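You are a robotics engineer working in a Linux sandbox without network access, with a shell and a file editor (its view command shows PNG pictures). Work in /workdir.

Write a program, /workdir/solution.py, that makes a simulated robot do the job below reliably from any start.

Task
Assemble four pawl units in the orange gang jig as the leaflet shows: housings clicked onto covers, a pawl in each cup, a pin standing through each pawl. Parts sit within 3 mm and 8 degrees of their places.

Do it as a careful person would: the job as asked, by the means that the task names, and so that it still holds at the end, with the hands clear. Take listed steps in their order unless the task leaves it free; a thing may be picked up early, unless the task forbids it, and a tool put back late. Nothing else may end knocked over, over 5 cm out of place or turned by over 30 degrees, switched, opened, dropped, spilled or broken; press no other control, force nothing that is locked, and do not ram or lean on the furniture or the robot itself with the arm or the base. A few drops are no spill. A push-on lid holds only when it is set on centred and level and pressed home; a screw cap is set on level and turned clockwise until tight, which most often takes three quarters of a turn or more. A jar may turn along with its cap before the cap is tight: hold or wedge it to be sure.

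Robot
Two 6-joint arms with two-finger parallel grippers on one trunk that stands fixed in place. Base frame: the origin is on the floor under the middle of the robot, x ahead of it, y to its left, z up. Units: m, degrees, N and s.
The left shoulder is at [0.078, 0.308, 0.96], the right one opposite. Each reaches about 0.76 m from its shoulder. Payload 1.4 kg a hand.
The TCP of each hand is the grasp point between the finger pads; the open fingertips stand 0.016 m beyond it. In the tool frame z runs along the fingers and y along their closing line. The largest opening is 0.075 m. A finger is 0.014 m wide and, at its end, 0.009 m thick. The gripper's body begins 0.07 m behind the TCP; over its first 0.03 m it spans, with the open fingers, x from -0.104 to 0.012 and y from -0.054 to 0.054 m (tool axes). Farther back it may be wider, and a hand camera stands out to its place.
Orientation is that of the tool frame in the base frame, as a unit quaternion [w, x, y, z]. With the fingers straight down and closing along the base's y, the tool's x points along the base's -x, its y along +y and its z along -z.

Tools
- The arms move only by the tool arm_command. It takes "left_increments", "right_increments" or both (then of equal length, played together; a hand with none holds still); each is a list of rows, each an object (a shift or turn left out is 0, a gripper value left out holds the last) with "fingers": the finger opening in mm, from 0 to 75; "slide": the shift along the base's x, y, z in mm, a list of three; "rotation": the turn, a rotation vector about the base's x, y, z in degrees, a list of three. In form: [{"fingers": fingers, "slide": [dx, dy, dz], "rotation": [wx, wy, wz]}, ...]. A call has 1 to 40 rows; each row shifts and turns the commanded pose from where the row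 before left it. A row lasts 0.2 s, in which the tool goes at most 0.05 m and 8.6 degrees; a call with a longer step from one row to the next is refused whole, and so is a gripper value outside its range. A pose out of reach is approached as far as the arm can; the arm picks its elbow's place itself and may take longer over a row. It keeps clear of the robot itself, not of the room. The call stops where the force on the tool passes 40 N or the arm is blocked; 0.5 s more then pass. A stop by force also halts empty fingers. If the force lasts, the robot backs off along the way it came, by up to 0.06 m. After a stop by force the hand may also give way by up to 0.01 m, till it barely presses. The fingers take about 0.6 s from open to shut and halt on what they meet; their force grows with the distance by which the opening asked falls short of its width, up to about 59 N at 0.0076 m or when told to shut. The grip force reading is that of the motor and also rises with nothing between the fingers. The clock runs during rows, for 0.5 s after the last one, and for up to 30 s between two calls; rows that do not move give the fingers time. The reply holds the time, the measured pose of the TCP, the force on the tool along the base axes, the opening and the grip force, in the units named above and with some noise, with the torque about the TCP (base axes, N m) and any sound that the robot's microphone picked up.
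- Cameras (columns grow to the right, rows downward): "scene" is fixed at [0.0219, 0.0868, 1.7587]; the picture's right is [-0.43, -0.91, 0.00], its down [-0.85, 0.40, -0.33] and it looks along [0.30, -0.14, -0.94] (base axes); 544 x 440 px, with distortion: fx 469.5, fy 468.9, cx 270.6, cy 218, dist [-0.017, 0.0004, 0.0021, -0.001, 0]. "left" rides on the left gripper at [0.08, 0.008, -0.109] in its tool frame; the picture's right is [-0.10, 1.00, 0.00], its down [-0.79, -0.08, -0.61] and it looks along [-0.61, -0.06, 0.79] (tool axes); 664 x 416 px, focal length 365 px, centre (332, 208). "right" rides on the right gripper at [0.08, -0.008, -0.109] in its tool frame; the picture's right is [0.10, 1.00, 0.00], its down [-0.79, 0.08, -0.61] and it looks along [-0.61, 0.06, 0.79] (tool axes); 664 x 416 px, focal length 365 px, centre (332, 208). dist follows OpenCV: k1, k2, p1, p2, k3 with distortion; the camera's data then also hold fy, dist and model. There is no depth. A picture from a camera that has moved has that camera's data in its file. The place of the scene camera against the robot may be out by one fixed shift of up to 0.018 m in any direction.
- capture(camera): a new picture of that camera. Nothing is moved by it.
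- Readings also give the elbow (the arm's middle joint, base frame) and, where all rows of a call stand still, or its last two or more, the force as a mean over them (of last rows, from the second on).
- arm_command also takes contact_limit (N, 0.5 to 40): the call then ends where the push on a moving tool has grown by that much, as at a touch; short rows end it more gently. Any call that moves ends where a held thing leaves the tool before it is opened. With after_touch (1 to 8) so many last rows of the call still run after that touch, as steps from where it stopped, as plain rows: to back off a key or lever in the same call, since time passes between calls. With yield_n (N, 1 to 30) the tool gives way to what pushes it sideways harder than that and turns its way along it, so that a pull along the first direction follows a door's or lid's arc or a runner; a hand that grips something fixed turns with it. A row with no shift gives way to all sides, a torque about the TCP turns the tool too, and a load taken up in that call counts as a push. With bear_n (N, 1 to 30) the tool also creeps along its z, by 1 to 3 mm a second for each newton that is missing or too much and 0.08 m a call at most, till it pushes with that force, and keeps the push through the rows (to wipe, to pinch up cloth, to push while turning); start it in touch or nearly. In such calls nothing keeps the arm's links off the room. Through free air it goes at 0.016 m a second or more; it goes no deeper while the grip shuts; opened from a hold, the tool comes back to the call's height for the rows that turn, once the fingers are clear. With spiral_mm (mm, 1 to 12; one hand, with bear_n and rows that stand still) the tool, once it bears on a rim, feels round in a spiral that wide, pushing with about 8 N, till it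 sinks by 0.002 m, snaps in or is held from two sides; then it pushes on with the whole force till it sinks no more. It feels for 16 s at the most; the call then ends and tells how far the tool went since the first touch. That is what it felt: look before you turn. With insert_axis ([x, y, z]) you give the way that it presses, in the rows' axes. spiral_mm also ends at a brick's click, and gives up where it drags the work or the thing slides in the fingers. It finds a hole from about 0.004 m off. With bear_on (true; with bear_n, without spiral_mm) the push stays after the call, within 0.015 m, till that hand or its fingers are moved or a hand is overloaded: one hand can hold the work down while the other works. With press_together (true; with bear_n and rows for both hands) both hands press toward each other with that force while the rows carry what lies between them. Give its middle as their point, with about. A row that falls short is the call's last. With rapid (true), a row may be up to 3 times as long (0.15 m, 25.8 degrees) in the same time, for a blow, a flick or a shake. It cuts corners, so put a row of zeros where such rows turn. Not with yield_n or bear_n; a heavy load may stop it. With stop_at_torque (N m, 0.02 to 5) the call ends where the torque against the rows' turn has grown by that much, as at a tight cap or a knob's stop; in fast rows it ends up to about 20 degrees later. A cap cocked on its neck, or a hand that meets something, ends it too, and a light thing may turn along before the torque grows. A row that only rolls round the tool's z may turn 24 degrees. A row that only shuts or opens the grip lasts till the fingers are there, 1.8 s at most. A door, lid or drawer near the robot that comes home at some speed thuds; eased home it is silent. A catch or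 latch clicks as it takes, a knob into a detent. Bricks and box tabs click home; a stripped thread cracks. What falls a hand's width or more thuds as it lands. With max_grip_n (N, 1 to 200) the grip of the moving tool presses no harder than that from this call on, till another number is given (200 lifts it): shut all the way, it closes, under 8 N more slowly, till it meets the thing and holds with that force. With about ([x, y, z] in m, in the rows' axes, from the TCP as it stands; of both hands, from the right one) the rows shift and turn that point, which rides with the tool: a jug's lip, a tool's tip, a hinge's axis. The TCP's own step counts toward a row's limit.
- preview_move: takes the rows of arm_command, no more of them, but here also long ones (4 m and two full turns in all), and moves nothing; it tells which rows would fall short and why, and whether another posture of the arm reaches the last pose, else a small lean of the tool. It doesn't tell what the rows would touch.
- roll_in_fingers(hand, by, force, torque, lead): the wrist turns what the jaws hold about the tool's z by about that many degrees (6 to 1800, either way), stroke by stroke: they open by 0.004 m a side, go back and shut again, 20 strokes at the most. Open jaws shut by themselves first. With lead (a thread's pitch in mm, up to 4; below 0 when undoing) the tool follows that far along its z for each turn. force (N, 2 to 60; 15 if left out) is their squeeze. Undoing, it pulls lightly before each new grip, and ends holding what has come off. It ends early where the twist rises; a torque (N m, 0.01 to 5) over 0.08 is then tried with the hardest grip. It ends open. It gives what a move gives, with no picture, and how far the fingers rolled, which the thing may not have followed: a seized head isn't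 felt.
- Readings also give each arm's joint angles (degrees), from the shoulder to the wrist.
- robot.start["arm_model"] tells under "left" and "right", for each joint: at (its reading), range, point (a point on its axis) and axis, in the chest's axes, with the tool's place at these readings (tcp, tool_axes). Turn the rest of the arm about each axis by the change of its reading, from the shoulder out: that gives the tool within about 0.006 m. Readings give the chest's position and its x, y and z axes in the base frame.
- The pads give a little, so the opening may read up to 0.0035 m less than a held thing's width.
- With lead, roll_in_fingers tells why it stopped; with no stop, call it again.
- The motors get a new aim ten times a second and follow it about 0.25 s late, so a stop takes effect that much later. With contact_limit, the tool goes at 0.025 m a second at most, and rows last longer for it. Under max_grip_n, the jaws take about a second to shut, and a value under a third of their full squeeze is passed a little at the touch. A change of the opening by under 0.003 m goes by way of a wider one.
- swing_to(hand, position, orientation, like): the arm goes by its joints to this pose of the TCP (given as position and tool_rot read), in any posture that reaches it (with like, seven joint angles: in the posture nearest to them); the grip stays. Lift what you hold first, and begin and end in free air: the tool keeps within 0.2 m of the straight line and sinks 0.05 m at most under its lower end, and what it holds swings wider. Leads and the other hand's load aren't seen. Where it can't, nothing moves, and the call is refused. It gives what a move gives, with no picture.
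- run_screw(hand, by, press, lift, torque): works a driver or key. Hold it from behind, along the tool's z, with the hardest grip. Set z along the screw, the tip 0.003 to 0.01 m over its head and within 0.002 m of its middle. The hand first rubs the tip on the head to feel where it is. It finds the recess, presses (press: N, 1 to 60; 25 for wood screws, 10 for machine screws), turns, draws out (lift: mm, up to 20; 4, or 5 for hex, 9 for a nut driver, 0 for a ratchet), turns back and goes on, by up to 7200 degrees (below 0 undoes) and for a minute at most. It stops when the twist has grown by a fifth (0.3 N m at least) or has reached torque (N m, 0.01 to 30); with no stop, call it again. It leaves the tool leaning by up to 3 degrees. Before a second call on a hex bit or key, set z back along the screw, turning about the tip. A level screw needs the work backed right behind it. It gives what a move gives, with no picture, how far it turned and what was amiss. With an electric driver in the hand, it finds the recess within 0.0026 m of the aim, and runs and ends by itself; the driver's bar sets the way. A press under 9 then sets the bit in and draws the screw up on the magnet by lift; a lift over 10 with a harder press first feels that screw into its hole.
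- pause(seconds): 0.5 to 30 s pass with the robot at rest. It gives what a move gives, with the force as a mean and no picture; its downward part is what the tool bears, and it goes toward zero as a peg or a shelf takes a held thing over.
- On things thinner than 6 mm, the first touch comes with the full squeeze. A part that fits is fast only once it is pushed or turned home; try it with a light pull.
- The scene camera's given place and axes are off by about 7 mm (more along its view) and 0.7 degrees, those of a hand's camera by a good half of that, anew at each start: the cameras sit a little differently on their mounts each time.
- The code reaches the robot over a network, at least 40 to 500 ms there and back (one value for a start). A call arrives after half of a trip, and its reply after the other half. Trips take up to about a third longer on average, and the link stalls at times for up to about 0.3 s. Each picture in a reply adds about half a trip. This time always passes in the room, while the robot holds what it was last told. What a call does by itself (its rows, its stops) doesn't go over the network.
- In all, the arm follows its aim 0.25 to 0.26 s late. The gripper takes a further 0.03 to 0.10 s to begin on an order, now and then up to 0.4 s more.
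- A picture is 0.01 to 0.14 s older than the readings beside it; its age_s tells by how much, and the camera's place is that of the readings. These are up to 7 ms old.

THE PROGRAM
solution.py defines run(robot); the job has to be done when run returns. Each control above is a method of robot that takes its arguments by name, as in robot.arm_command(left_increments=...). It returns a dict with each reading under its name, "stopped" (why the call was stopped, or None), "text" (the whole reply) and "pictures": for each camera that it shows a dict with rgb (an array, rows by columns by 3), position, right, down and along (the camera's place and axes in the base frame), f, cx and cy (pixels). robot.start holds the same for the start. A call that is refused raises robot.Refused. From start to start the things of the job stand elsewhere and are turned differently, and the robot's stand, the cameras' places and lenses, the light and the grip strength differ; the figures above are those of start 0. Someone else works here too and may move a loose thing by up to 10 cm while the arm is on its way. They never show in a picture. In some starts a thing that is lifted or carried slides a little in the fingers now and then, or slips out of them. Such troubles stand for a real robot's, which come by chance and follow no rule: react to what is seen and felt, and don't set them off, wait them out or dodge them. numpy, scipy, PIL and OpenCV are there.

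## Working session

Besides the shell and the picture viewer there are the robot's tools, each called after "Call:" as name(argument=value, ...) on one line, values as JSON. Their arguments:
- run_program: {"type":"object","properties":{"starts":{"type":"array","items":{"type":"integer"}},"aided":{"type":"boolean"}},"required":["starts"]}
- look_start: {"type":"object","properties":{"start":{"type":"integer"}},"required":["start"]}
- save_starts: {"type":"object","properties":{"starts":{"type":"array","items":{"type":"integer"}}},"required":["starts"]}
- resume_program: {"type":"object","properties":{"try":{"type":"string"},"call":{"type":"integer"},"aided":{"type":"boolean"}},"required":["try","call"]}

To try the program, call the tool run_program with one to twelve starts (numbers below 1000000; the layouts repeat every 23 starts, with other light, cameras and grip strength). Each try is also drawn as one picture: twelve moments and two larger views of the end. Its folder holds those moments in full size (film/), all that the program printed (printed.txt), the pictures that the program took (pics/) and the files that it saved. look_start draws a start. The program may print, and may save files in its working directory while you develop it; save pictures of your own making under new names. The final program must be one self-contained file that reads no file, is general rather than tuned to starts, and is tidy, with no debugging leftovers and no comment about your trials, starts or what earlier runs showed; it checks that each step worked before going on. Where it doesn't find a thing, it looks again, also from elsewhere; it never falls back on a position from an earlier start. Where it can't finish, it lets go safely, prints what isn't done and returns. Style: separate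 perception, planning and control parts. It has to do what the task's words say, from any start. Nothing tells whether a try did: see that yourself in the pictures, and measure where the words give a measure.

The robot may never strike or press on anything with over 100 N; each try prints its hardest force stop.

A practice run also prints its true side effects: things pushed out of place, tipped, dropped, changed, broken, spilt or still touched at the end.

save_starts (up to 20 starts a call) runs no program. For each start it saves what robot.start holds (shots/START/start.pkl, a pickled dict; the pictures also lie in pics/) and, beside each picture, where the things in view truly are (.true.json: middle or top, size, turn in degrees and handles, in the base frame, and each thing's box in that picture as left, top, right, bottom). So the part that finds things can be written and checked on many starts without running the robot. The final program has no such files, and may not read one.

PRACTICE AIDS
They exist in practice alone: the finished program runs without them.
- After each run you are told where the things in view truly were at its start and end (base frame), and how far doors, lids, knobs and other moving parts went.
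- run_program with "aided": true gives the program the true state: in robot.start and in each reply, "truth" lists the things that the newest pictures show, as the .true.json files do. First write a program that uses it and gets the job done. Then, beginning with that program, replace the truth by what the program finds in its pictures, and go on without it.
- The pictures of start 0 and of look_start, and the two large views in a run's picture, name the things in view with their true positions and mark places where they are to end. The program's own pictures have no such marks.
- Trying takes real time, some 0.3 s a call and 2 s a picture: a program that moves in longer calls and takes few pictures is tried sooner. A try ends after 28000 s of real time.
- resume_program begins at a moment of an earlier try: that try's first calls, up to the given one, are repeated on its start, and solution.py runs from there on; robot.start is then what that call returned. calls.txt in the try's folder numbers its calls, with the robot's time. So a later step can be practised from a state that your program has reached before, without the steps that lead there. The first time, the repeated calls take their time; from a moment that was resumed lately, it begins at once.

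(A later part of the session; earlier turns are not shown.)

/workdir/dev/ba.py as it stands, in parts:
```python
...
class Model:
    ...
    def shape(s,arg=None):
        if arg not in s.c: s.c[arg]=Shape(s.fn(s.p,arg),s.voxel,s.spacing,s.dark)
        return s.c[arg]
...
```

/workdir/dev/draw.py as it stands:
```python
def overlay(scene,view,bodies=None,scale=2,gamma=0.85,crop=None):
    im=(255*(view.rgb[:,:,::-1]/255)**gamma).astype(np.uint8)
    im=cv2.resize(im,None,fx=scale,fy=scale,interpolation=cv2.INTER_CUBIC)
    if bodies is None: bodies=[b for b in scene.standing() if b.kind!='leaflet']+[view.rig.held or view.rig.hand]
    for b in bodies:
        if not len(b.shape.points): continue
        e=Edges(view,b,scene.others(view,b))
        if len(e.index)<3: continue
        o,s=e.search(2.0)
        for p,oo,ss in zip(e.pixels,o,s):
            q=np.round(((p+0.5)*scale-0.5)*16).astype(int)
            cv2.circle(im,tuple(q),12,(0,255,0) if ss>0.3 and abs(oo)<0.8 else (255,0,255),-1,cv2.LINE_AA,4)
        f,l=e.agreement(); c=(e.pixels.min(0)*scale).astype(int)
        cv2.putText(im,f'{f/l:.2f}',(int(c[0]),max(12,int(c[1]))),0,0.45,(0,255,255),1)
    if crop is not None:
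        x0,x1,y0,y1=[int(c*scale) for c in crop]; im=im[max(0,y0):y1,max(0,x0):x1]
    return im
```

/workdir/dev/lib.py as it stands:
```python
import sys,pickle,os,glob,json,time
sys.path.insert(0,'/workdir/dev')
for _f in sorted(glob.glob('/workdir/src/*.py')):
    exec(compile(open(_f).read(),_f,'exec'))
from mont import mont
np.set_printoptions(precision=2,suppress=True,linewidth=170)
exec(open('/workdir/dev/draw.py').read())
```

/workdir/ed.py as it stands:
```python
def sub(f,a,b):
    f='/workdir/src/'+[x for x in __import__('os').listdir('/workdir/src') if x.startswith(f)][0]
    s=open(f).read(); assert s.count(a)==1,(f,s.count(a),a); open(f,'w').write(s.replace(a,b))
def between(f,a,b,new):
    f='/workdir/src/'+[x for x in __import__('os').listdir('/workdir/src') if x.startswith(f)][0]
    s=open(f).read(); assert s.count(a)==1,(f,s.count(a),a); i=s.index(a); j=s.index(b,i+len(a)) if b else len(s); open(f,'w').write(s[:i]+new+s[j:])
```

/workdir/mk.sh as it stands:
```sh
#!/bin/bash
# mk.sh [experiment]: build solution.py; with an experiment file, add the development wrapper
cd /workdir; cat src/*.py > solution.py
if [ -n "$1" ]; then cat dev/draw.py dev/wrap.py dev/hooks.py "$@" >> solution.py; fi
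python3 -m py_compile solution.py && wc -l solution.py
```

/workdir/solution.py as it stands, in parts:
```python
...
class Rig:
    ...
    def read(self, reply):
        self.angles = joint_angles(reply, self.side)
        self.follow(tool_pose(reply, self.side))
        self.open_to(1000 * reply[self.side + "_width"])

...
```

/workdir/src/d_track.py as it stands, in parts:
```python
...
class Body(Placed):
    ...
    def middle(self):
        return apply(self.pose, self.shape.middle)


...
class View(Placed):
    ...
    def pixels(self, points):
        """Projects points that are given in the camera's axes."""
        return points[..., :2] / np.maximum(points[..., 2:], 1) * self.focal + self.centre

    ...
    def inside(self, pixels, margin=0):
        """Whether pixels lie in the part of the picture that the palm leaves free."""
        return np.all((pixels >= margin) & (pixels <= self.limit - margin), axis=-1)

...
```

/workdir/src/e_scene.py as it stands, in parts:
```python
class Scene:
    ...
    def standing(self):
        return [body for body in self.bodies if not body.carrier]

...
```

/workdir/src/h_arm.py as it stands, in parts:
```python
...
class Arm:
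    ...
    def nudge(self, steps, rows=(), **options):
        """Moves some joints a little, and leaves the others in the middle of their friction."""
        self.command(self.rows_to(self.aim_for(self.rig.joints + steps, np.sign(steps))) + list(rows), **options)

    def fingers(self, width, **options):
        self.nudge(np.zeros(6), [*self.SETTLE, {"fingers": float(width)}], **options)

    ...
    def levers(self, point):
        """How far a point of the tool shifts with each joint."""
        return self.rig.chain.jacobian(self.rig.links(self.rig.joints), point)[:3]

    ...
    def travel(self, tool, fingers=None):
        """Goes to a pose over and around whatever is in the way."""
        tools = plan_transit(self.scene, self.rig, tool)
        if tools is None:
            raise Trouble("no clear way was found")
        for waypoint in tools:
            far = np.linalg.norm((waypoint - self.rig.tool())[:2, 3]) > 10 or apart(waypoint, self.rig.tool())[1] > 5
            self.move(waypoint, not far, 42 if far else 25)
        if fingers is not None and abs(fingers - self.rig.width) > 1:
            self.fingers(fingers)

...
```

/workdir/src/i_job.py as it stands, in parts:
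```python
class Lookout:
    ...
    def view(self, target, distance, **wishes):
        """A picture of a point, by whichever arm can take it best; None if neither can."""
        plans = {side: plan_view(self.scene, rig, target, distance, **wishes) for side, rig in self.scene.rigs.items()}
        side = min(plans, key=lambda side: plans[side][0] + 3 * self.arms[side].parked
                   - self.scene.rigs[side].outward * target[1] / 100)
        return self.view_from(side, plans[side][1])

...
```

```bash
cd /workdir && cat src/e_scene.py src/f_small.py
```

```text
class Scene:
    """All that is known of the table and of the two hands."""

    def __init__(self, start):
        self.belief, self.bodies, self.views = Belief(), [], []
        self.rigs = {side: Rig(self.belief, start, side) for side in SIDES}

    def all(self, *kinds):
        return [body for body in self.bodies if body.kind in kinds]

    def one(self, kind):
        return next(iter(self.all(kind)), None)

    def standing(self):
        return [body for body in self.bodies if not body.carrier]

    def others(self, view, body):
        """The bodies that may hide this one in a view, or show behind it."""
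        carried = (view.rig.hand, view.rig.held) if body.carrier else ()
        return [other for other in (*carried, *self.standing()) if other not in (body, None) and other.kind != "leaflet"]

    def put(self, body, frame, noise, parents=()):
        """Gives a body a new pose, whose error hangs on those of the parents."""
        body.pose = frame
        self.belief.tie(body, noise, parents)
        if body not in self.bodies:
            self.bodies.append(body)

    def put_on(self, body, support, relative, noise):
        self.put(body, support.pose @ relative, noise, [(support, adjoint(inv(relative)))])

    def put_seen(self, body, frame, view, noise):
        """Enters a body at the height of `frame` on the sight line from a view."""
        to_world = np.kron(np.eye(2), frame[:3, :3])
        ray = frame[:3, 3] - view.pose[:3, 3]
        level = np.diag([1.0, 1, 1, 0, 0, 1])
        level[:3, 2] -= ray / ray[2]
        self.put(body, frame, to_world.T @ noise @ to_world,
                 [(view, to_world.T @ level @ to_world @ adjoint(inv(frame) @ view.pose))])

    def forget(self, body):
        self.bodies.remove(body)
        self.belief.drop(body)

    def bench(self):
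        """The near right and far left corner of the bench; a cautious guess while the rack is unknown."""
        rack = self.one("rack")
        return np.add(BENCH, rack.pose[:2, 3]) if rack else np.array([(300, -450), (900, 450)])

    def grab(self, rig, body, grasp):
        """Moves a body into the hand, whose pads have centred it and squared it up."""
        frame, pinch = inv(rig.camera()) @ body.pose @ grasp.pose @ inv(grasp.settled), grasp.pinch
        parents = [(node, -adjoint(inv(frame)) @ matrix) for node, matrix in rig.camera_parents()]
        self.put(body, frame, np.zeros((6, 6)), [(body, np.eye(6)), *parents])
        body.carrier, rig.held, rig.grasp, rig.sureness, rig.sightings = rig.side, body, grasp, 1.0, []
        self.stir(rig, (0.3, 2, 0.2), (2, 1.5, 2.5))
        self.belief.loosen(body, spread(0, (0, 0, 4 * (body.kind == "pawl"))))
        in_hand = inv(rig.hand.pose) @ body.pose
        closing = in_hand[1, :3]
        square = np.array([AHEAD, LEFT] if abs(closing[2]) > 0.7 else [UP])
        rows = np.vstack([np.r_[closing, np.cross(pinch, closing)], np.c_[0 * square, np.cross(square, closing)]])
        askew = (2.5 if body.kind == "pin" else 0.8) * DEG
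        self.belief.measure([body, rig.hand], np.c_[rows, -rows @ adjoint(inv(in_hand))],
                            -np.r_[apply(in_hand, pinch)[1], square @ closing], [0.2] + [askew] * len(square))

    def stir(self, rig, shift, angle):
        """Allows that the held body has moved by so much, in the tool's axes, about where it is pinched."""
        body = rig.held
        lever = adjoint(pose(rig.grasp.pinch, (inv(body.pose) @ rig.hand.pose)[:3, :3]))
        self.belief.loosen(body, lever @ spread(shift, angle) @ lever.T)

    def let_go(self, rig, shift, angle):
        """Leaves the held body where the hand has it, give or take so much."""
        body, rig.held = rig.held, None
        parents = [(node, adjoint(inv(body.pose)) @ matrix) for node, matrix in rig.camera_parents()]
        self.put(body, rig.camera() @ body.pose, spread(shift, angle), [(body, np.eye(6)), *parents])
        body.carrier = None

    def observe(self, side, picture):
        """Takes a picture in: first the fingers or what they hold, then all that stands in view."""
        rig = self.rigs[side]
        rig.follow(camera_pose(picture) @ inv(rig.mount))
        view = View(picture, rig)
        self.belief.tie(view, spread(0.1, 0.02), rig.camera_parents())
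        self.views.append(view)
        if len(self.views) > 16:
            self.belief.drop(self.views.pop(0))
        if not rig.held:
            self.track_hand(view)
        elif rig.held.kind == "pin":
            self.track_tip(view)
        else:
            self.track_load(view)
        view.mask_out([body for body in (rig.hand, rig.held) if body])
        self.track(view, [body for body in self.standing() if worth_tracking(view, body)])
        return view

    def track(self, view, bodies):
        """Fits bodies to a view, leaving out those that the picture doesn't bear out."""
        while bodies:
            fit = Fit(self, [view], bodies)
            view.scores.update({body: (fit.shares[body], fit.lengths[body]) for body in bodies})
            kept = [body for body in bodies if fit.shares[body] > body.least_share]
            if not any(fit.lengths[body] for body in bodies if body not in kept):
                fit.commit()
                break
            bodies = kept
        for body, (share, length) in view.scores.items():
            if length > (50 if body.small else 130):
                body.misses = body.misses + 1 if share < body.least_share else 0

    def track_hand(self, view):
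        """Fits the fingers; while their place is open to doubt, from several starting points."""
        rig, hand = view.rig, view.rig.hand
        self.belief.fade(rig.bloom, np.r_[np.ones(len(CUES)), 0], 0.6)
        doubt = np.sqrt(np.diag(self.belief.of(hand))[:2])
        shifts = grid((-1, 0, 1), (-1, 0, 1)) * doubt if doubt.min() > 1 else np.zeros((1, 2))
        fit = max((Fit(self, [view], [hand], np.r_[np.zeros(6), shift]) for shift in shifts),
                  key=lambda fit: fit.shares[hand])
        view.scores[hand] = fit.shares[hand], fit.lengths[hand]
        if fit.shares[hand] > 0.62:
            fit.commit()

    def track_load(self, view):
        """Fits what the hand holds; where that fits badly, tries whether it has slid or turned in the fingers."""
        rig, body = view.rig, view.rig.held
        start, cov, pinch = body.pose, self.belief.cov.copy(), pose(rig.grasp.pinch)
        closing = (inv(start) @ rig.hand.pose)[:3, 1]

        def tried(shift, spin=0, swing=0):
            body.pose, self.belief.cov = start, cov.copy()
            self.stir(rig, (shift, shift / 8, shift), (shift, 4 * shift, shift))
            body.pose = start @ pinch @ pose(rotation=rot(swing * DEG * closing) @ turn(UP, spin * DEG)) @ inv(pinch)
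            self.belief.loosen(body, spread(0, (0, 0, 5 * shift * (body.kind == "pawl"))))
            fit = Fit(self, [view], [body])
            return fit.shares[body] - shift / 20 - abs(swing) / 300, fit, body.pose, self.belief.cov

        trials = [tried(0)]
        if trials[0][0] < 0.9 * rig.sureness:
            trials.append(tried(0.7))
        if max(trial[0] for trial in trials) < max(0.75 * rig.sureness, 0.45):
            spins = range(-45, 46, 15) if body.kind == "pawl" else [0]
            trials += [tried(1.5, spin, swing) for spin, swing in grid(spins, (-16, 0, 16))]
        length = trials[0][1].lengths[body]
        _, fit, frame, best_cov = max(trials, key=lambda trial: (trial[0] - 0.3) * min(trial[1].lengths[body], length))
        view.scores[body] = fit.shares[body], fit.lengths[body]
        body.pose, self.belief.cov = start, cov
        if fit.shares[body] > 0.45:
            body.pose, self.belief.cov = frame, best_cov
            fit.commit()
            rig.sureness = (rig.sureness + fit.shares[body]) / 2

    def track_tip(self, view):
        """Fits a held pin by its tip, which alone shows how it has swung, while that is clear of other things."""
        rig, pin, deviations = view.rig, view.rig.held, np.array([0.5, 0.8])
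        tip = pin.pose[:3, 3]
        if first_met(view, tip + 1.5 * np.r_[np.eye(3), -np.eye(3)], self.others(view, pin)).max() >= 0:
            return
        rig.sightings = [view, *rig.sightings[:4]]
        offset, merit = tip_offset(rig.sightings, pin)
        if merit > 0.4 and len(rig.sightings) > 1:
            rows = np.c_[np.eye(2), -tip[:2] / tip[2]] @ pin.pose[:3, :3] @ np.eye(3, 6) * view.focal / tip[2]
            if offset @ np.linalg.solve(rows @ self.belief.of(pin) @ rows.T + np.diag(deviations ** 2), offset) > 9:
                self.stir(rig, (0.4, 0.1, 0.4), (2.5, 5, 0))
            self.belief.measure([pin], rows, offset, deviations)
            view.scores[pin] = merit, 0

    def rest_tip(self, support, levels):
        """Takes a held pin that the newest picture has near one of a body's levels to be standing on it."""
        view = self.views[-1]
        pin = view.rig.held
        relative = inv(support.pose) @ view.pose @ pin.pose
        gap, row = min(np.subtract(levels, relative[2, 3]), key=abs), np.r_[relative[2, :3], 0, 0, 0]
        if abs(gap) < 2.5:
            rows = np.r_[row, row @ adjoint(inv(pin.pose)), -row @ adjoint(inv(relative))]
            self.belief.measure([pin, view, support], rows[None], [gap], [0.4])

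    def rest_gap(self, kind, frame):
        """How far a part would have to rise or sink from a pose to rest on the table or on a larger body."""
        lifts = np.arange(-10, 10.1)
        corners = apply(raised(frame, lifts), shape_of(kind).corners)
        room = np.min([corners[..., 2], *(body.shape.distance(apply(inv(body.pose), corners))
                                          for body in self.standing() if not body.small)], axis=(0, 2))
        return np.abs(lifts[(room > 0) & (room < 1.6)]).min(initial=10)

    def adopt(self, views, guesses, least_share, least_length):
        """Enters the best of some guesses (kind, pose, noise) at one new body, if the views bear it out."""
        def tried(kind, frame, noise):
            body = Body(kind, frame)
            self.put_seen(body, frame, views[-1], noise)
            return body, Fit(self, views, [body])

        merits = []
        for guess in guesses:
            body, fit = tried(*guess)
            good = fit.shares[body] > least_share and fit.lengths[body] > least_length
            rests = ramp(self.rest_gap("pawl", fit.poses[body]), 14, 2) if body.kind == "pawl" else 1
            merits.append(good * rests * fit.shares[body] * fit.lengths[body] ** 0.25)
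            self.forget(body)
        if max(merits, default=0) == 0:
            return None
        body, fit = tried(*guesses[np.argmax(merits)])
        fit.commit()
        views[-1].scores[body] = fit.shares[body], fit.lengths[body]
        return body


def tip_offset(views, pin):
    """How many pixels from its expected place a held pin's tip shows, and how clearly.

    The pin mirrors whatever is near, so its outline is sought as any change of colour that stays in
    one place through several views, newest first.
    """
    tip, head = views[0].pixels(apply(pin.pose, np.outer((0, PIN_LENGTH), UP)))
    way, cone = unit(tip - head), views[0].pixels(apply(pin.pose, pin.shape.lumps()[0]))
    normals = arc(0, 0, 1, -90, 90, 9) @ [way, way[::-1] * (1, -1)]
    outline, flank = cone[(cone @ normals.T).argmax(0)], np.outer((1.5, 3, 5, 7, 9), way)
    outline = np.r_[outline[0] - flank, outline, outline[-1] - flank]
    normals = np.pad(normals, ((len(flank), len(flank)), (0, 0)), "edge")
    shifts, merit = grid(np.arange(-8, 8.1, 0.25), np.arange(-9, 9.1, 0.25)), 0
    pixels = outline + shifts[:, None] * ((outline - head) @ way / np.linalg.norm(tip - head))[:, None]
    for age, view in enumerate(views):
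        colours = np.log(cv2.GaussianBlur(view.rgb, (0, 0), 0.6) + 25)
        profile = [sample(colours, pixels + k * normals) for k in (-2.25, -0.75, 0.75, 2.25)]
        inside, across, outside = np.linalg.norm(np.diff(profile, axis=0), axis=-1)
        sharpness = (2 * across - inside - outside) / (2 * across + inside + outside + 0.06)
        sides = np.array([side.mean(1) for side in np.split(sharpness, (7, 12), axis=1)])
        merit += 0.75 ** age * (sides.mean(0) + sides.min(0)) / 2
    best = np.argmax(merit - shifts ** 2 @ (0.001, 0.0015))
    return shifts[best], merit[best]


def worth_tracking(view, body):
    middle = apply(inv(view.pose), body.middle)
    reach = 260 if body.small else 520
    return body.kind != "leaflet" and not body.buried and 20 < middle[2] and np.linalg.norm(middle) < reach + body.shape.radius \
        and view.inside(view.pixels(middle), -body.shape.radius * view.focal / middle[2])


def outline_field(views, material, height, cell):
    """The directions in which a material begins, on a level plane, and the plane's points."""
    xs, ys = np.arange(130, 860, cell), np.arange(-680, 680, cell)
    points = np.stack([*np.meshgrid(xs, ys, indexing="ij"), np.full((len(xs), len(ys)), height)], -1)
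    total, count = 0, 0
    for view in views:
        pixels = view.project(points)
        seen = view.shows(pixels) & (np.linalg.norm(points - view.pose[:3, 3], axis=-1) < 640)
        level = sample(view.material(material), pixels)
        slope = np.stack([ndimage.gaussian_filter(level, 1.2, order=order) for order in ((1, 0), (0, 1))], -1)
        total = total + slope / (np.linalg.norm(slope, axis=-1, keepdims=True) + 0.04) * seen[..., None]
        count = count + seen
    return (total / np.maximum(count, 1)[..., None]).astype(np.float32), points


def find_outlines(views, kind, material, height, cell, yaws, least):
    """Yields places where the pictures show a shape's outline, best first, each as its likeliest poses."""
    field, points = outline_field(views, material, height, cell)
    shape = shape_of(kind)
    rim = shape.rim & (shape.cues == material) & (np.abs(shape.points[:, 2] - height) < 7)
    half = int(np.linalg.norm(shape.points[rim, :2], axis=1).max() / cell) + 2
    padded, scores = np.pad(field, ((half, half), (half, half), (0, 0))), []
    for rotation in turn(UP, yaws * DEG):
        stencil = np.zeros((2 * half + 1, 2 * half + 1, 2), np.float32)
        cells = np.round(shape.points[rim] @ rotation[:2].T / cell).astype(int) + half
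        np.add.at(stencil, tuple(cells.T), -shape.first[rim] @ rotation[:2].T * shape.length[rim, None])
        scores.append(cv2.matchTemplate(padded, stencil, cv2.TM_CCORR) / shape.length[rim].sum())
    scores = np.array(scores)
    for _ in range(6):
        if scores.max() < least:
            return
        place = np.unravel_index(scores.argmax(), scores.shape)[1:]
        near = np.linalg.norm(points - points[place], axis=-1) < 45
        local, frames = scores[:, near], []
        for _ in range(2):
            k, cell_index = np.unravel_index(local.argmax(), local.shape)
            frames.append(flat_pose(*points[near][cell_index, :2], 0, yaws[k]))
            local[np.abs((yaws - yaws[k] + 180) % 360 - 180) < 25] = -1
        scores[:, near] = -1
        yield frames


def is_taken(scene, point, margin):
    """Whether a point on the table lies near the middle of a known shell, or under a fixture."""
    return any(np.linalg.norm((body.middle - point)[:2]) < 45 for body in scene.all("cover", "housing")
               if not body.carrier) or \
        any(body.shape.distance(apply(inv(body.pose), point)) < margin
            for body in scene.all("jig", "strip", "rack", "leaflet"))


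def discover(scene, view):
    """Looks in one view for the fixtures, covers and housings that are still unknown."""
    def on_table(shift, angle):
        return spread((shift, shift, 0.2), (0.15, 0.15, angle))

    if not scene.one("jig"):
        for frames in find_outlines([view], "jig", "orange", PLATE, 6, np.arange(-45, 45, 5), 0.4):
            guesses = [("jig", frames[0] @ flat_pose(0, 0, 0, yaw), on_table(6, 3)) for yaw in (0, 90, 180, 270)]
            if scene.adopt([view], guesses, 0.6, 900):
                break
    if not (scene.one("strip") and scene.one("rack")):
        for frames in find_outlines([view], "strip", "blue", 7, 3, np.arange(-90, 90, 4), 0.55):
            if not is_taken(scene, frames[0][:3, 3], 30):
                scene.adopt([view], [(kind, frames[0], on_table(4, 3)) for kind in ("strip", "rack")
                                     if not scene.one(kind)], 0.6, 200)
    if len(scene.all("cover", "housing")) < 2 * len(STATIONS):
        for like, height, least in (("cover", 17, 0.55), ("housing", 9, 0.3)):
            for frames in find_outlines([view], like, "white", height, 2.5, np.arange(-180, 180, 10), least):
                if not is_taken(scene, frames[0][:3, 3], 15):
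                    scene.adopt([view], [(kind, frame, on_table(4, 6))
                                         for kind in ("cover", "housing") for frame in frames], 0.65, 130)


def discover_leaflet(scene, views):
    for frames in find_outlines(views, "leaflet", "white", 1, 5, np.arange(-30, 31, 3), 0.35):
        if frames[0][0, 3] > 450:
            scene.put(Body("leaflet", frames[0]), frames[0], spread(5, 2))
            return


def dark_spots(scene, views, centre, reach):
    """Points around `centre` that look dark in every view that shows them, likeliest first."""
    points = np.stack(np.meshgrid(*(centre[k] + np.arange(-reach, reach, 2.0) for k in (0, 1)),
                                  centre[2] + np.arange(-6, 11, 4), indexing="ij"), -1)
    points = points.reshape(len(points), -1, 3)
    votes, count = 0, 0
    for view in views:
        pixels = view.project(points)
        seen = view.shows(pixels)
        votes = votes + seen * np.log(sample(cv2.GaussianBlur(view.material("grey"), (0, 0), 5), pixels) + 0.05)
        count = count + seen
    darkness = np.exp(votes / np.maximum(count, 1)) * (count >= 2)
    points, darkness = points[darkness > 0.45], darkness[darkness > 0.45]
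    for body in scene.standing():
        local = apply(inv(body.pose), points)
        if body.kind in ("strip", "rack"):
            darkness[np.hypot(local[:, 0] - BOLT[0], np.abs(local[:, 1]) - BOLT[1]) < 5] = 0
        else:
            distances = body.shape.distance(local)
            darkness *= (distances > (5 if body.kind == "pawl" else 1)) * np.where(distances < 12, 0.6, 1)
    while darkness.any():
        spot = points[darkness.argmax()]
        darkness[np.linalg.norm(points - spot, axis=1) < 9] = 0
        yield spot


def tangent_planes(view, spot):
    """Outward normals of the planes through the camera that touch the dark blob at a spot."""
    centre, radius = view.project(spot), 14 * view.focal / apply(inv(view.pose), spot)[2]
    rows, columns = np.indices(view.clear.shape)
    near = np.hypot(columns - centre[0], rows - centre[1]) < radius
    labels = ndimage.label(near & view.clear & (view.material("grey") > 0.5))[0]
    label = view.shows(centre) and labels[int(centre[1]), int(centre[0])]
    if not label:
        return np.zeros((0, 3))
    blob, directions = np.argwhere(labels == label)[:, ::-1], circle(0, 0, 1)
    touches = blob[(blob @ directions.T).argmax(0)] + 0.5 * directions
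    normals = np.c_[directions, -((touches - view.centre) * directions).sum(1) / view.focal]
    return unit(normals[view.shows(touches + 2 * directions)]) @ view.pose[:3, :3].T


@functools.cache
def all_rotations():
    heights = np.linspace(1, -1, 330)
    leans = turn(UP, 2.39996 * np.arange(330)) @ turn(LEFT, np.arccos(heights))
    return (leans[:, None] @ turn(UP, np.arange(0, 360, 10) * DEG)).reshape(-1, 3, 3)


def pawl_poses(views, spot, count=18):
    """The distinct poses of a pawl whose silhouettes best fill the dark blobs at a spot."""
    planes = [tangent_planes(view, spot) for view in views]
    if sum(len(normals) > 10 for normals in planes) < 2:
        return []
    normals = np.vstack(planes)
    levels = np.concatenate([own @ (view.pose[:3, 3] - spot) for own, view in zip(planes, views)])
    rotations, corners = all_rotations(), shape_of("pawl").corners
    corners = corners[ConvexHull(corners).vertices]
    gaps = levels - functools.reduce(np.maximum, (rotations @ corner @ normals.T for corner in corners))
    rows, weights = np.c_[normals, np.ones(len(normals))], np.ones_like(gaps)
    for _ in range(3):
        normal_matrix = (weights @ (rows[:, :, None] * rows[:, None]).reshape(-1, 16)).reshape(-1, 4, 4)
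        shifts = np.linalg.solve(normal_matrix + np.diag([0.01, 0.01, 0.01, 5]), ((weights * gaps) @ rows)[..., None])
        weights = 1 / (1 + (gaps - shifts[..., 0] @ rows.T) ** 2 / 0.5)
    merit, frames = weights.mean(1), []
    while len(frames) < count and merit.max() > 0.55:
        best = merit.argmax()
        frames.append(pose(spot + shifts[best, :3, 0], rotations[best]))
        merit[(rotations * rotations[best]).sum((1, 2)) > 1 + 2 * np.cos(30 * DEG)] = 0
    return frames


def discover_pawls(scene, views, centre, reach):
    """Enters the unknown pawls that some close views show around a point."""
    if len(views) < 2:
        return []
    found = []
    for spot in itertools.islice(dark_spots(scene, views, centre, reach), 14):
        if len(scene.all("pawl")) >= len(STATIONS) or any(np.linalg.norm(p.middle - spot) < 11 for p in found):
            continue
        frames = sorted(pawl_poses(views, spot), key=lambda frame: scene.rest_gap("pawl", frame) > 3)
        rough = scene.adopt(views, [("pawl", frame, spread(1, 7)) for frame in frames[:7]], 0.45, 100)
        if rough:
            scene.forget(rough)
            on_bare_table = rough.pose[2, 3] < 3 and tilt_of(rough.pose) < 12
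            pawl = scene.adopt(views, [("pawl", rough.pose @ flat_pose(0, 0, 0, spin), spread(0.8, 7))
                                       for spin in (0, 120, 240)], 0.55 if on_bare_table else 0.7, 100)
            if pawl and any(np.linalg.norm(p.middle - pawl.middle) < 6 for p in scene.all("pawl") if p is not pawl):
                scene.forget(pawl)
            elif pawl:
                settle_flat(scene, pawl)
                found.append(pawl)
    return found


def discover_pins(scene, views):
    """Enters the unknown pins that some close views show standing in the rack."""
    for frame in scene.one("rack").pose @ pose(grid([0], SLOTS, [RACK_FLOOR])):
        if views and all(apart(pin.pose, frame)[0] > 10 for pin in scene.all("pin")):
            scene.adopt(views, [("pin", frame, spread(0.4, (1.5, 1.5, 0)))], 0.3, 40)


def shank_shows(views, seat):
    """Whether most views show a pale streak where the shank of a seated pin leaves its pawl."""
    contrasts, axis = [], apply(seat, np.outer(np.linspace(15, 19, 5), UP))
    for view in views:
        side = unit(np.cross(axis[0] - view.pose[:3, 3], UP))
        lines = axis + np.arange(-1.2, 1.21, 0.2)[:, None, None] * side
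        left, middle, right = (sample(view.cue("orange", 0.6), view.project(lines + k * side)).mean(1)
                               for k in (-2.5, 0, 2.5))
        beside = np.maximum(left, right)
        contrasts.append(((middle - beside) / (middle + beside + 30)).max())
    return np.median(contrasts or [0]) > 0.16


def dropped_poses(kind, relative):
    """Groups of guesses, likelier first, at how a part has come to rest that was let go at a pose from its seat."""
    x, y, yaw = *relative[:2, 3], yaw_of(relative)
    leans = [turn(UP, way * DEG) @ turn(LEFT, lean * DEG) @ turn(UP, (yaw - way) * DEG)
             for way, lean in grid(range(0, 360, 30), (16, 33))]
    if kind == "pawl":
        corners = shape_of(kind).corners
        return ([flat_pose(x / 2, y / 2, 0, yaw + spin) for spin in (0, -14, 14)],
                [flat_pose(0, 0, 0, yaw + spin) for spin in range(0, 360, 20)]
                + [pose(-2 * lean[:, 2] * (1, 1, 0) - (corners @ lean[2]).min() * UP, lean) for lean in leans])
    if kind == "pin":
        floor = SEATS["pawl"] - SEATS["pin"]
        return ([np.eye(4), flat_pose(x, y, floor)],
                [pose(floor * UP - 6 * lean[:, 2] * (1, 1, 0), lean) for lean in leans])
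    return ([relative, np.eye(4)],
            [flat_pose(x, y, z, yaw + spin) for z, spin in grid((0, 6, 12, 20), (-12, 0, 12))])


def settle_flat(scene, body):
    """Takes a body that looks nearly level to be level, and one that is nearly on the table to be on it."""
    if tilt_of(body.pose) < 9:
        up = body.pose[2, :3]
        scene.belief.measure([body], np.eye(6)[3:5], np.cross(UP, up)[:2], np.full(2, DEG))
        if abs(body.pose[2, 3]) < 2:
            scene.belief.measure([body], np.r_[up, 0, 0, 0][None], -body.pose[2:3, 3], [0.15])
```

```bash
cd /workdir && awk 'length>120{print FILENAME":"FNR": "$0}' src/*.py; cat > tmp/unused.py <<'EOF'
import ast,re,collections
s=open('/workdir/solution.py').read(); t=ast.parse(s)
names=collections.Counter()
for n in ast.walk(t):
    if isinstance(n,ast.Name) and isinstance(n.ctx,ast.Load): names[n.id]+=1
    if isinstance(n,ast.Attribute) and isinstance(n.ctx,ast.Load): names[n.attr]+=1
for n in ast.walk(t):
    if isinstance(n,(ast.FunctionDef,ast.ClassDef)) and not names[n.name] and not n.name.startswith('__'): print('def',n.name)
    if isinstance(n,ast.Attribute) and isinstance(n.ctx,ast.Store) and not names[n.attr]: print('attr',n.attr,n.lineno)
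    if isinstance(n,ast.Name) and isinstance(n.ctx,ast.Store) and not names[n.id] and n.id!='_': print('name',n.id,n.lineno)
    if isinstance(n,ast.FunctionDef):
        used={m.id for m in ast.walk(n) if isinstance(m,ast.Name) and isinstance(m.ctx,ast.Load)}
        for a in n.args.args:
            if a.arg not in used and a.arg!='self': print('arg',n.name,a.arg)
        for m in ast.walk(n):
            if isinstance(m,ast.Name) and isinstance(m.ctx,ast.Store) and m.id not in used and m.id!='_': print('local',n.name,m.id)
EOF
./mk.sh; python3 tmp/unused.py; sleep 120; cat tmp/dryA.txt tmp/dryB.txt
```

```text
src/e_scene.py:22:         return [other for other in (*carried, *self.standing()) if other not in (body, None) and other.kind != "leaflet"]
src/e_scene.py:238:     return body.kind != "leaflet" and not body.buried and 20 < middle[2] and np.linalg.norm(middle) < reach + body.shape.radius \
src/h_arm.py:188:             self.nudge(np.eye(6)[self.SHOULDER] * (0.6 * miss + lead * np.sign(miss)) / self.levers(point)[2, self.SHOULDER])
2852 solution.py
```

```bash
cd /workdir && cat > tmp/e92.py <<'EOF'
from ed import *
sub("e_", """        return [other for other in (*carried, *self.standing()) if other not in (body, None) and other.kind != "leaflet"]
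""", """        return [other for other in (*carried, *self.standing())
                if other not in (body, None) and other.kind != "leaflet"]
""")
sub("e_", """    return body.kind != "leaflet" and not body.buried and 20 < middle[2] and np.linalg.norm(middle) < reach + body.shape.radius \\
        and view.inside(view.pixels(middle), -body.shape.radius * view.focal / middle[2])
""", """    near = 20 < middle[2] and np.linalg.norm(middle) < reach + body.shape.radius
    return near and body.kind != "leaflet" and not body.buried \\
        and view.inside(view.pixels(middle), -body.shape.radius * view.focal / middle[2])
""")
sub("h_", """            self.nudge(np.eye(6)[self.SHOULDER] * (0.6 * miss + lead * np.sign(miss)) / self.levers(point)[2, self.SHOULDER])
""", """            step = (0.6 * miss + lead * np.sign(miss)) / self.levers(point)[2, self.SHOULDER]
            self.nudge(step * np.eye(6)[self.SHOULDER])
""")
EOF
PYTHONPATH=. python3 tmp/e92.py; sleep 150; cat tmp/dryA.txt tmp/dryB.txt
```

```text
20 1 X 597 ry -200 done [4, 4, 4, 4] calls 877 t 1389 cpu 177 grips 22 shove 1 coll 0 moved 2 | Trouble: a housing is not where it was. Trouble: a housing is not where it was. Trouble: no pawl can be picked up. 
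3 1 X 497 ry -100 done [4, 4, 4, 4] calls 782 t 1289 cpu 192 grips 19 shove 0 coll 2 moved 2 | Trouble: a cover is not where it was. Trouble: a pawl is not where it was. 
```

```bash
cd /workdir && grep -n -i "coll" tmp/dry/3_1/log.txt | head; grep -n -B6 -A12 "no pawl" tmp/dry/20_1/log.txt | cut -c1-200 | head -60; sed -n 80,140p dev/dry.py
```

```text
281:[212 386s] COLLIDE left -10.0 [494. 314.  71.] w 75.0
778:[766 1259s] COLLIDE left 0.0 [266. 186.  73.] w 15.6
506-[451 744s] look left 0.0s shift [0. 0.] lea0.90/100 jig0.90/100 str0.90/100 rac0.90/100 pin0.90/100 pin0.90/100 pin0.90/100 pin0.90/100 cov0.90/100 cov0.90/100 cov0.90/100 cov0.90/100 hou0.90/100 
507-[452 749s] move l [373.   76.3 104.4] by 17.3 err [ 0.02 -0.02 -0.04] rot [ 0. -0.  0.] F [0, 0, 0] w 75.0
508-[453 749s] look left 0.0s shift [0. 0.] lea0.90/100 jig0.90/100 str0.90/100 rac0.90/100 pin0.90/100 pin0.90/100 pin0.90/100 pin0.90/100 cov0.90/100 cov0.90/100 cov0.90/100 cov0.90/100 hou0.90/100 
509-[453 749s] adopt pawl 3 3 ('[365.4  86.1  46. ] yaw 0.0 tilt 0.0', array([  0.9, 100. ]))
510-[453 749s] EXAMINED pawl [-0.1  0.1  0. ] yaw 0.0 tilt 0.0 [  0.9 100. ] at [366.  86.] hyaw 0.0 shank False
511-[453 749s] LOSE pawl [612.   170.    15.45]
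512:[453 749s] TROUBLE no pawl can be picked up
513-[454 753s] move l [554.  173.9 115. ] by 205.9 err [0.04 0.03 0.05] rot [-0.  0.  0.] F [0, 0, 0] w 75.0
514-[455 755s] move l [592.8 164.1  75.7] by 56.1 err [-0.01 -0.   -0.03] rot [0. 0. 0.] F [0, 0, 0] w 75.0
515-[456 756s] look left 0.0s shift [0. 0.] lea0.90/100 jig0.90/100 str0.90/100 rac0.90/100 pin0.90/100 pin0.90/100 pin0.90/100 pin0.90/100 cov0.90/100 cov0.90/100 cov0.90/100 cov0.90/100 hou0.90/100 
516-[457 759s] move l [588.2 184.1  99.1] by 31.1 err [0.03 0.03 0.  ] rot [ 0. -0.  0.] F [0, 0, 0] w 75.0
517-[458 759s] look left 0.0s shift [0. 0.] lea0.90/100 jig0.90/100 str0.90/100 rac0.90/100 pin0.90/100 pin0.90/100 pin0.90/100 pin0.90/100 cov0.90/100 cov0.90/100 cov0.90/100 cov0.90/100 hou0.90/100 
518-[459 763s] move l [582.6 177.1  71.3] by 29.2 err [-0.05 -0.02 -0.04] rot [-0.01 -0.   -0.  ] F [0, 0, 0] w 75.0
519-[460 763s] look left 0.0s shift [0. 0.] lea0.90/100 jig0.90/100 str0.90/100 rac0.90/100 pin0.90/100 pin0.90/100 pin0.90/100 pin0.90/100 cov0.90/100 cov0.90/100 cov0.90/100 cov0.90/100 hou0.90/100 
520-[460 763s] SEARCHED pawl [612. 170.  15.] ['[606.9 169.7  15.3] yaw -176.4 tilt 110.0']
521-[460 763s] GRIP pawl [606.9 169.7  15.3] yaw -176.4 tilt 110.0 left False w 3 tip [8.  4.8 1.6] roll 34 goal [363.3 245.7   4.7] yaw -60.0 tilt 52.0 lean 28 46
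522-[461 767s] move l [568.3 180.9  90. ] by 23.8 err [-0.03  0.01  0.05] rot [-0. -0.  0.] F [0, 0, 0] w 75.0
523-[462 770s] move l [607.3 171.8  69.4] by 45.0 err [-0.03  0.05  0.02] rot [-0. -0.  0.] F [0, 0, 0] w 75.0
524-[463 772s] fingers 11.2 11.2 jitter [0. 0. 0.]
_grip=Handler.grip
def _grip0(s,part,mv,*a):
    W['width']=mv.grasp.width-1; W['part']=part
    if seed and part.loose and part.kind!='pin' and part.middle[2]<25 and rng.random()<0.12 and W.get('nm',0)<2: W['moved']=[part]; W['nm']=W.get('nm',0)+1
    return _grip(s,part,mv,*a)
Handler.grip=_grip0
shank_shows=lambda *a:True
_tw=Handler.twist
def _tw0(s,p,mv,a): W['width']=6.6; W['part']=p; return _tw(s,p,mv,a)
Handler.twist=_tw0
_shove=Handler.shove
def _shove0(s,p,st):
    W['width']=0; W['part']=p; W['shoved']=int(p.small); T=pose((st.end-st.start)[:3,3])@p.pose; _shove(s,p,st)
    if not p.small: fix.append((p.kind,T))
Handler.shove=_shove0
_sink=Handler.sink
def _sink0(s,arm,place,*a): return _sink(s,arm,place if arm.rig.held.small else raised(place,1.5),*a)
Handler.sink=_sink0
def _press(s,arm): arm.snaps+=1
Handler.press=_press
class Robot:
    class Refused(Exception): pass
    def __init__(s):
        s.start=start; s.T={k:tool_pose(start,k) for k in SIDES}; s.ch={k:Chain(start,k) for k in SIDES}; s.q={k:s.ch[k].posture(s.T[k]) for k in SIDES}; s.w={k:75 for k in SIDES}; s.t=0
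    def capture(s,camera): s.t+=0.3; return {'pictures':{camera:None},'time':s.t}
    def arm_command(s,**k):
        r={'stopped':None,'text':''}; sc=W['job'].scene
        for side in SIDES:
            ch=s.ch[side]; qs=[]
            for row in k.get(side+'_increments',[]):
                assert np.linalg.norm(row.get('slide',0))<=50 and np.linalg.norm(row.get('rotation',0))<=8.6 and len(k[side+'_increments'])<=40
                s.T[side]=pose(s.T[side][:3,3]+row.get('slide',0),rot(np.radians(row.get('rotation',[0,0,0])))@s.T[side][:3,:3]); s.t+=0.2
                qc=ch.posture(s.T[side])
                if not (np.isfinite(qc).all() and (qc>ch.limits[0]).all() and (qc<ch.limits[1]).all()):
                    r['text']='out of reach'; s.T[side]=ch.forward(s.q[side]); break
                f=np.array([0.16,0.18+0.024*abs(ch.loads(qc)[1]),0.22,0.22,0.25,0.2])*DEG
                s.q[side]=np.clip(s.q[side],qc-f,qc+f); qs.append(s.q[side])
                if 'fingers' in row: s.w[side]=row['fingers'] or W['width']
            if qs:
                rig=sc.rigs[side]; tools=rig.rough_tools(np.array(qs)); ob=Obstacles(sc,[W.get('part')]+([p for p in sc.all('pin')] if W.get('part') and W['part'].kind=='pawl' and not W['part'].loose else []))
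                c=ob.clearance(tools,s.w[side])
                if c.min()<-0.3 or c.min()<=0.01: log('COLLIDE',side,round(float(c.min()),1),tools[c.argmin()][:3,3].round(),'w',round(s.w[side],1))
            T=ch.forward(s.q[side]); r[side+'_position']=T[:3,3]/1000; r[side+'_tool_rot']=np.roll(Rotation.from_matrix(T[:3,:3]).as_quat(),1)
            r[side+'_joint angles']=np.insert(s.q[side]/DEG,2,0); r[side+'_width']=s.w[side]/1000; r[side+'_wrist_force']=r[side+'_wrist_torque']=[0,0,0]
        s.t+=0.8; r['time']=s.t; return r
exec(open('/workdir/dev/wrap.py').read()); exec(open('/workdir/dev/hooks.py').read()); SAVE=False; dump=lambda *a:0
t0=time.process_time()
class Stop(Exception): pass
def _stop(s,*a):
    W['tr']=W.get('tr',0)+1
    if W['tr']>int(os.environ.get('MAXT',7)): raise Stop()
hook(Trouble,'__init__',None,_stop)
J=W['job']=Job(Spy(Robot()))
import io,contextlib; out=io.StringIO()
with contextlib.redirect_stdout(out):
    try: J.run()
    except Stop: print('STOPPED')
    except Exception: traceback.print_exc(file=out)
L=open('log.txt').read()
print(lay,seed,'X',round(X),'ry',round(ry),'done',[len(u) for u in J.units],'calls',_N['calls'],'t',round(_N['t']),'cpu',round(time.process_time()-t0),'grips',L.count('] GRIP '),'shove',L.count('SHOVE'),'coll',L.count('COLLIDE'),'moved',L.count('MOVED'),'|',out.getvalue().replace('\n',' ')[-400:],flush=True)
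J.scene.views=[]; J.lookout.arms={}; 
```

```bash
cd /workdir && sed -n 262,290p tmp/dry/3_1/log.txt | cut -c1-170 | grep -v " look "; echo ...; sed -n 765,785p tmp/dry/3_1/log.txt | cut -c1-170| grep -v " look "; grep -n "SHOVE\|GRIP pawl\|SEARCHED\|TROUBLE\|LOSE" tmp/dry/20_1/log.txt | cut -c1-220
```

```text
[199 358s] move l [292.6 171.7  76.6] by 18.0 err [ 0.03  0.02 -0.  ] rot [ 0. -0. -0.] F [0, 0, 0] w 21.4
[200 359s] DOWN [ 0.  0. -0.] yaw -0.0 tilt 0.0 inhand [-8.   0.  39.2] w 21.4
[200 359s] PRESSED 1
[201 360s] fingers 31.4 31.4 jitter [0. 0. 0.]
[202 363s] move l [292.6 171.7 121.6] by 45.0 err [-0.    0.01  0.03] rot [-0.   -0.01  0.  ] F [0, 0, 0] w 31.4
[203 364s] EXAMINED housing [0. 0. 0.] yaw 0.0 tilt 0.0 [  0.9 100. ] at [291. 169.] hyaw False shank False
[204 368s] move l [477.7 299.7  96.6] by 226.5 err [-0.01 -0.02  0.01] rot [-0. -0.  0.] F [0, 0, 0] w 31.4
[205 369s] fingers 75 75.0 jitter [0. 0. 0.]
[207 373s] move l [452.7 300.4  90. ] by 25.9 err [0.03 0.04 0.02] rot [ 0. -0.  0.] F [0, 0, 0] w 75.0
[208 376s] move l [492.7 300.4  72.9] by 43.5 err [-0.02 -0.06  0.04] rot [-0.01 -0.   -0.  ] F [0, 0, 0] w 75.0
[210 379s] move l [452.7 300.3  90. ] by 43.5 err [ 0.02 -0.03  0.01] rot [ 0. -0. -0.] F [0, 0, 0] w 75.0
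[211 386s] move l [487.3 309.1  72.2] by 39.9 err [-0.05 -0.01 -0.04] rot [0.   0.01 0.  ] F [0, 0, 0] w 75.0
[212 386s] SEARCHED pawl [491. 300.  10.] ['[495.7 402.3  16. ] yaw 112.9 tilt 0.0', '[496.9 358.4  16. ] yaw 121.0 tilt 0.0', '[498.5 317.   16. ] yaw 145.7 tilt 0.0', '
[212 386s] GRIP pawl [498.5 317.   16. ] yaw 145.7 tilt 0.0 left True w 8 tip [-0.1 -0.1  5.7] roll 0 goal [369.6  86.   48.6] yaw 0.0 tilt 0.0 lean 8 8
[212 386s] COLLIDE left -10.0 [494. 314.  71.] w 75.0
[213 392s] move l [496.4 316.   70.8] by 11.6 err [ 0.06 -0.03 -0.03] rot [-0.    0.   -0.01] F [0, 0, 0] w 75.0
[214 394s] fingers 15.6 15.6 jitter [0. 0. 0.]
[215 394s] LOSE pawl [497.   318.    20.76]
[215 394s] MOVED pawl [534. 380.  21.]
[215 394s] TROUBLE a pawl is not where it was
[216 396s] fingers 21.6 21.6 jitter [0. 0. 0.]
[217 398s] move l [496.5 316.  110.8] by 40.0 err [ 0.01 -0.01 -0.01] rot [ 0.   -0.01  0.  ] F [0, 0, 0] w 21.6
[218 401s] move l [456.5 314.5 110.8] by 40.0 err [-0.03 -0.02  0.02] rot [-0.    0.    0.01] F [0, 0, 0] w 21.6
...
[758 1247s] move l [281.4 174.6 101.1] by 23.8 err [ 0.04 -0.03  0.05] rot [-0.    0.01 -0.  ] F [0, 0, 0] w 75.0
[759 1247s] adopt pawl 3 3 ('[265.5 186.   46. ] yaw 10.0 tilt 0.0', array([  0.9, 100. ]))
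[759 1247s] EXAMINED pawl [-0.  0.  0.] yaw 10.0 tilt 0.0 [  0.9 100. ] at [266. 186.] hyaw 0.0 shank False
[759 1247s] TWIST 3
[759 1247s] TWISTING -10.0 left tip [0.  0.  6.8] lean 0
[760 1253s] move l [265.5 186.  102.1] by 19.7 err [-0.   -0.01  0.01] rot [-0.   -0.   -0.01] F [0, 0, 0] w 75.0
[761 1254s] fingers 15.6 15.6 jitter [0. 0. 0.]
[763 1257s] move l [265.5 186.   82.1] by 20.0 err [-0.04  0.   -0.03] rot [-0.   -0.   -0.01] F [0, 0, 0] w 15.6
[765 1259s] move l [265.5 186.   73.1] by 9.0 err [ 0.01 -0.02  0.05] rot [-0.   -0.   -0.01] F [0, 0, 0] w 15.6
[766 1259s] COLLIDE left 0.0 [266. 186.  73.] w 15.6
[770 1263s] creep True n 4 from [ 0.  -0.   3.1] to [-0.3  0.1  0.5]
[772 1268s] carried [-0. -0. -0.  0.  0. -0.]
[773 1270s] move l [265.4 186.1 102.6] by 32.0 err [-0.02  0.02  0.04] rot [ 0.  0. -0.] F [0, 0, 0] w 15.6
[775 1272s] move l [265.4 186.1 115. ] by 12.4 err [0.02 0.   0.  ] rot [-0. -0. -0.] F [0, 0, 0] w 15.6
[776 1275s] move l [268.3 188.9 105.2] by 10.6 err [ 0.03 -0.03 -0.01] rot [ 0. -0. -0.] F [0, 0, 0] w 15.6
211:[162 276s] LOSE housing [469.   322.    17.18]
213:[162 276s] TROUBLE a housing is not where it was
219:[167 285s] SEARCHED housing [469. 322.  17.] ['[495.8 403.7   0. ] yaw 1.0 tilt 0.0']
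273:[208 350s] SHOVE [769.2 279.6   0. ] yaw -166.0 tilt 0.0 left [-0.   9.  17.3] lean 62 [-63.75  17.08   0.  ]
283:[227 383s] LOSE housing [767.   279.    17.18]
290:[233 399s] SEARCHED housing [767. 279.  17.] ['[705.5 296.6   0. ] yaw -166.0 tilt 0.0']
296:[237 406s] LOSE housing [703.25 296.08  17.18]
298:[237 406s] TROUBLE a housing is not where it was
304:[242 416s] SEARCHED housing [703. 296.  17.] ['[675.6 384.9   0. ] yaw -166.0 tilt 0.0']
369:[296 519s] SEARCHED pawl [591. 200.  10.] ['[602.5 300.8  14.9] yaw -62.8 tilt 43.0', '[595.1 258.4  16. ] yaw 60.6 tilt 0.0', '[598.8 217.7  16. ] yaw 170.6 tilt 0.0', '[614.5 174.4  15.4] yaw 43.1 tilt 110.0']
370:[296 519s] GRIP pawl [598.8 217.7  16. ] yaw 170.6 tilt 0.0 left True w 8 tip [0.  0.  6.8] roll 0 goal [469.6  86.   47.8] yaw 0.0 tilt 0.0 lean 8 8
405:[336 579s] GRIP pawl [595.1 258.4  16. ] yaw 60.6 tilt 0.0 left True w 8 tip [ 0.2 -0.2  5.7] roll 0 goal [469.6 -14.   48.6] yaw 0.0 tilt 0.0 lean 16 16
440:[375 636s] GRIP pawl [602.5 300.8  14.9] yaw -62.8 tilt 43.0 left False w 8 tip [3.2 1.9 8.8] roll 0 goal [358.4 307.7   3.8] yaw 0.0 tilt 24.0 lean 19 34
468:[407 681s] LOSE pawl [360.55 308.21   7.98]
476:[414 698s] SEARCHED pawl [361. 308.   8.] ['[360.6 310.    0. ] yaw -91.4 tilt 0.0']
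477:[414 698s] GRIP pawl [360.6 310.    0. ] yaw -91.4 tilt 0.0 left True w 8 tip [0.  0.  5.7] roll 0 goal [365.6  86.   47.8] yaw 0.0 tilt 0.0 lean 0 0
511:[453 749s] LOSE pawl [612.   170.    15.45]
512:[453 749s] TROUBLE no pawl can be picked up
520:[460 763s] SEARCHED pawl [612. 170.  15.] ['[606.9 169.7  15.3] yaw -176.4 tilt 110.0']
521:[460 763s] GRIP pawl [606.9 169.7  15.3] yaw -176.4 tilt 110.0 left False w 3 tip [8.  4.8 1.6] roll 34 goal [363.3 245.7   4.7] yaw -60.0 tilt 52.0 lean 28 46
550:[491 810s] LOSE pawl [360.04 249.07   9.46]
558:[498 824s] SEARCHED pawl [360. 249.   9.] ['[360.  247.3   0. ] yaw 88.6 tilt 0.0']
559:[498 824s] GRIP pawl [360.  247.3   0. ] yaw 88.6 tilt 0.0 left True w 8 tip [-0.  -0.   6.8] roll 0 goal [469.6 -14.   47.8] yaw 0.0 tilt 0.0 lean 8 8
```

```bash
cd /workdir && cat > tmp/e93.py <<'EOF'
from ed import *
sub("h_", """        \"\"\"Goes to a pose over and around whatever is in the way.\"\"\"
        tools =""", """        \"\"\"Goes to a pose over and around whatever is in the way; the fingers close before, or open after.\"\"\"
        if fingers is not None and fingers < self.rig.width - 1:
            self.fingers(fingers)
        tools =""")
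sub("h_", """        if fingers is not None and abs(fingers - self.rig.width) > 1:
""", """        if fingers is not None and fingers > self.rig.width + 1:
""")
EOF
PYTHONPATH=. python3 tmp/e93.py; for d in runs/0[234]*; do n=$(grep -c "PICKED" $d/log.txt 2>/dev/null); t=$(grep -h "TROUBLE" $d/log.txt 2>/dev/null | sed 's/.*TROUBLE //' | sort | uniq -c | tr -s ' ' | tr '\n' ';' | cut -c1-220); [ -n "$n" ] && [ "$n" != 0 ] && echo "$(basename $d) picks $n: $t"; done; cat tmp/dryA.txt tmp/dryB.txt
```

```text
024_start12 picks 10:  1 the fingers closed to 0.0 mm on a pawl;
026_start35 picks 16:  75 a pose is out of reach; 25 no clear way was found; 6 the fingers did not get hold of a pawl;
026_start46 picks 11:  1 a pawl is not where it was; 4 there is no place to leave the pawl;
026_start47 picks 13:  1 a pawl is not where it was; 2 a pin is not where it was; 3 a pose is out of reach; 19 no clear way was found; 21 no pin can be picked up;
027_start10 picks 1: 
027_start18 picks 2:  1 a pawl is not where it was;
027_start20 picks 1: 
027_start46 picks 2: 
028_start48 picks 8:  22 no cover can be picked up;
028_start50 picks 13:  21 no cover can be picked up;
028_start56 picks 19:  1 a pin does not sit well; 1 the fingers did not get hold of a pin;
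028_start64 picks 22:  2 a pawl is not where it was; 3 a pose is out of reach; 1 the arm was stopped: stopped in row 2 (left hand): the force on the tool passed its limit at 40 N (the readings are from after the stop); the commanded pose is n
028_start66 picks 13:  1 a housing is not where it was; 2 a pawl is not where it was; 1 a pin is not where it was; 3 a pose is out of reach; 21 no cover can be picked up;
028_start70 picks 13:  22 a pawl cannot be turned in its cup; 3 a pawl is not where it was; 2 a pose is out of reach; 17 no pawl can be picked up; 1 the fingers did not get hold of a pin;
036_start110 picks 21:  1 a cover is not where it was; 1 a pin does not sit well; 1 a pin is not where it was; 40 no pin can be picked up;
036_start112 picks 16:  1 a pawl is not where it was; 1 a pin does not sit well; 1 a pin is not where it was; 1 a pose is out of reach; 45 no housing can be picked up; 1 the fingers did not get hold of a pawl;
036_start94 picks 20:  1 a pin did not go into its place; 1 a pin does not sit well; 1 no clear way was found; 41 no pin can be picked up;
036_start96 picks 18:  1 a housing is not where it was; 1 a pawl is not where it was; 1 a pin does not sit well; 44 no pin can be picked up; 1 the fingers did not get hold of a pawl;
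037_start100 picks 17: 
037_start101 picks 20:  1 a cover did not go into its place; 1 a cover is not where it was; 2 a pawl is not where it was; 2 the arm was stopped: out of reach; 1 the arm was stopped: stopped in row 13 (left hand): the arm was blocked; the comma
037_start104 picks 17:  1 the arm was stopped: stopped in row 25 (right hand): the held thing left the tool; the commanded pose is now the measured one;
037_start93 picks 15:  1 a pawl is not where it was; 8 no pawl can be picked up;
037_start95 picks 12: 
037_start97 picks 21: 
039_start43 picks 20: 
039_start62 picks 17: 
039_start68 picks 18: 
039_start82 picks 15:  1 a pawl is not where it was; 8 no pawl can be picked up;
039_start83 picks 17:  1 a housing is not where it was;
039_start88 picks 17:  1 the arm was stopped: out of reach;
040_start118 picks 17:  2 the arm was stopped: out of reach;
040_start84 picks 18:  1 a housing is not where it was;
040_start86 picks 18:  2 a cover is not where it was; 1 a housing is not where it was; 1 the arm was stopped: stopped in row 7 (right hand): the force on the tool passed its limit at 40 N (the readings are from after the stop); the commanded 
040_start90 picks 16:  1 a cover is not where it was;
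040_start98 picks 19: 
040_start99 picks 19:  1 a pawl is not where it was;
20 1 X 597 ry -200 done [4, 4, 4, 4] calls 877 t 1389 cpu 177 grips 22 shove 1 coll 0 moved 2 | Trouble: a housing is not where it was. Trouble: a housing is not where it was. Trouble: no pawl can be picked up. 
3 1 X 497 ry -100 done [4, 4, 4, 4] calls 782 t 1289 cpu 192 grips 19 shove 0 coll 2 moved 2 | Trouble: a cover is not where it was. Trouble: a pawl is not where it was. 
```

```bash
cd /workdir && sleep 45; cat tmp/dryA.txt tmp/dryB.txt; pgrep -fa dry.py; cp -r src src_bak9; ./mk.sh dev/x4.py; cat dev/x4.py
```

```text
20 1 X 597 ry -200 done [4, 4, 4, 4] calls 877 t 1389 cpu 177 grips 22 shove 1 coll 0 moved 2 | Trouble: a housing is not where it was. Trouble: a housing is not where it was. Trouble: no pawl can be picked up. 
16 1 X 545 ry -266 done [4, 4, 4, 4] calls 756 t 1224 cpu 141 grips 17 shove 0 coll 1 moved 0 | 
3 1 X 497 ry -100 done [4, 4, 4, 4] calls 782 t 1289 cpu 192 grips 19 shove 0 coll 2 moved 2 | Trouble: a cover is not where it was. Trouble: a pawl is not where it was. 
17 1 X 529 ry -163 done [4, 4, 4, 4] calls 762 t 1222 cpu 135 grips 19 shove 0 coll 1 moved 1 | Trouble: a housing is not where it was. 
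2996 solution.py
_N['cap']=1500
def run(robot):
    J=Job(Spy(robot))
    try: J.run()
    except Exception: traceback.print_exc()
    show(J.scene); dump(J,'state.pkl')
```

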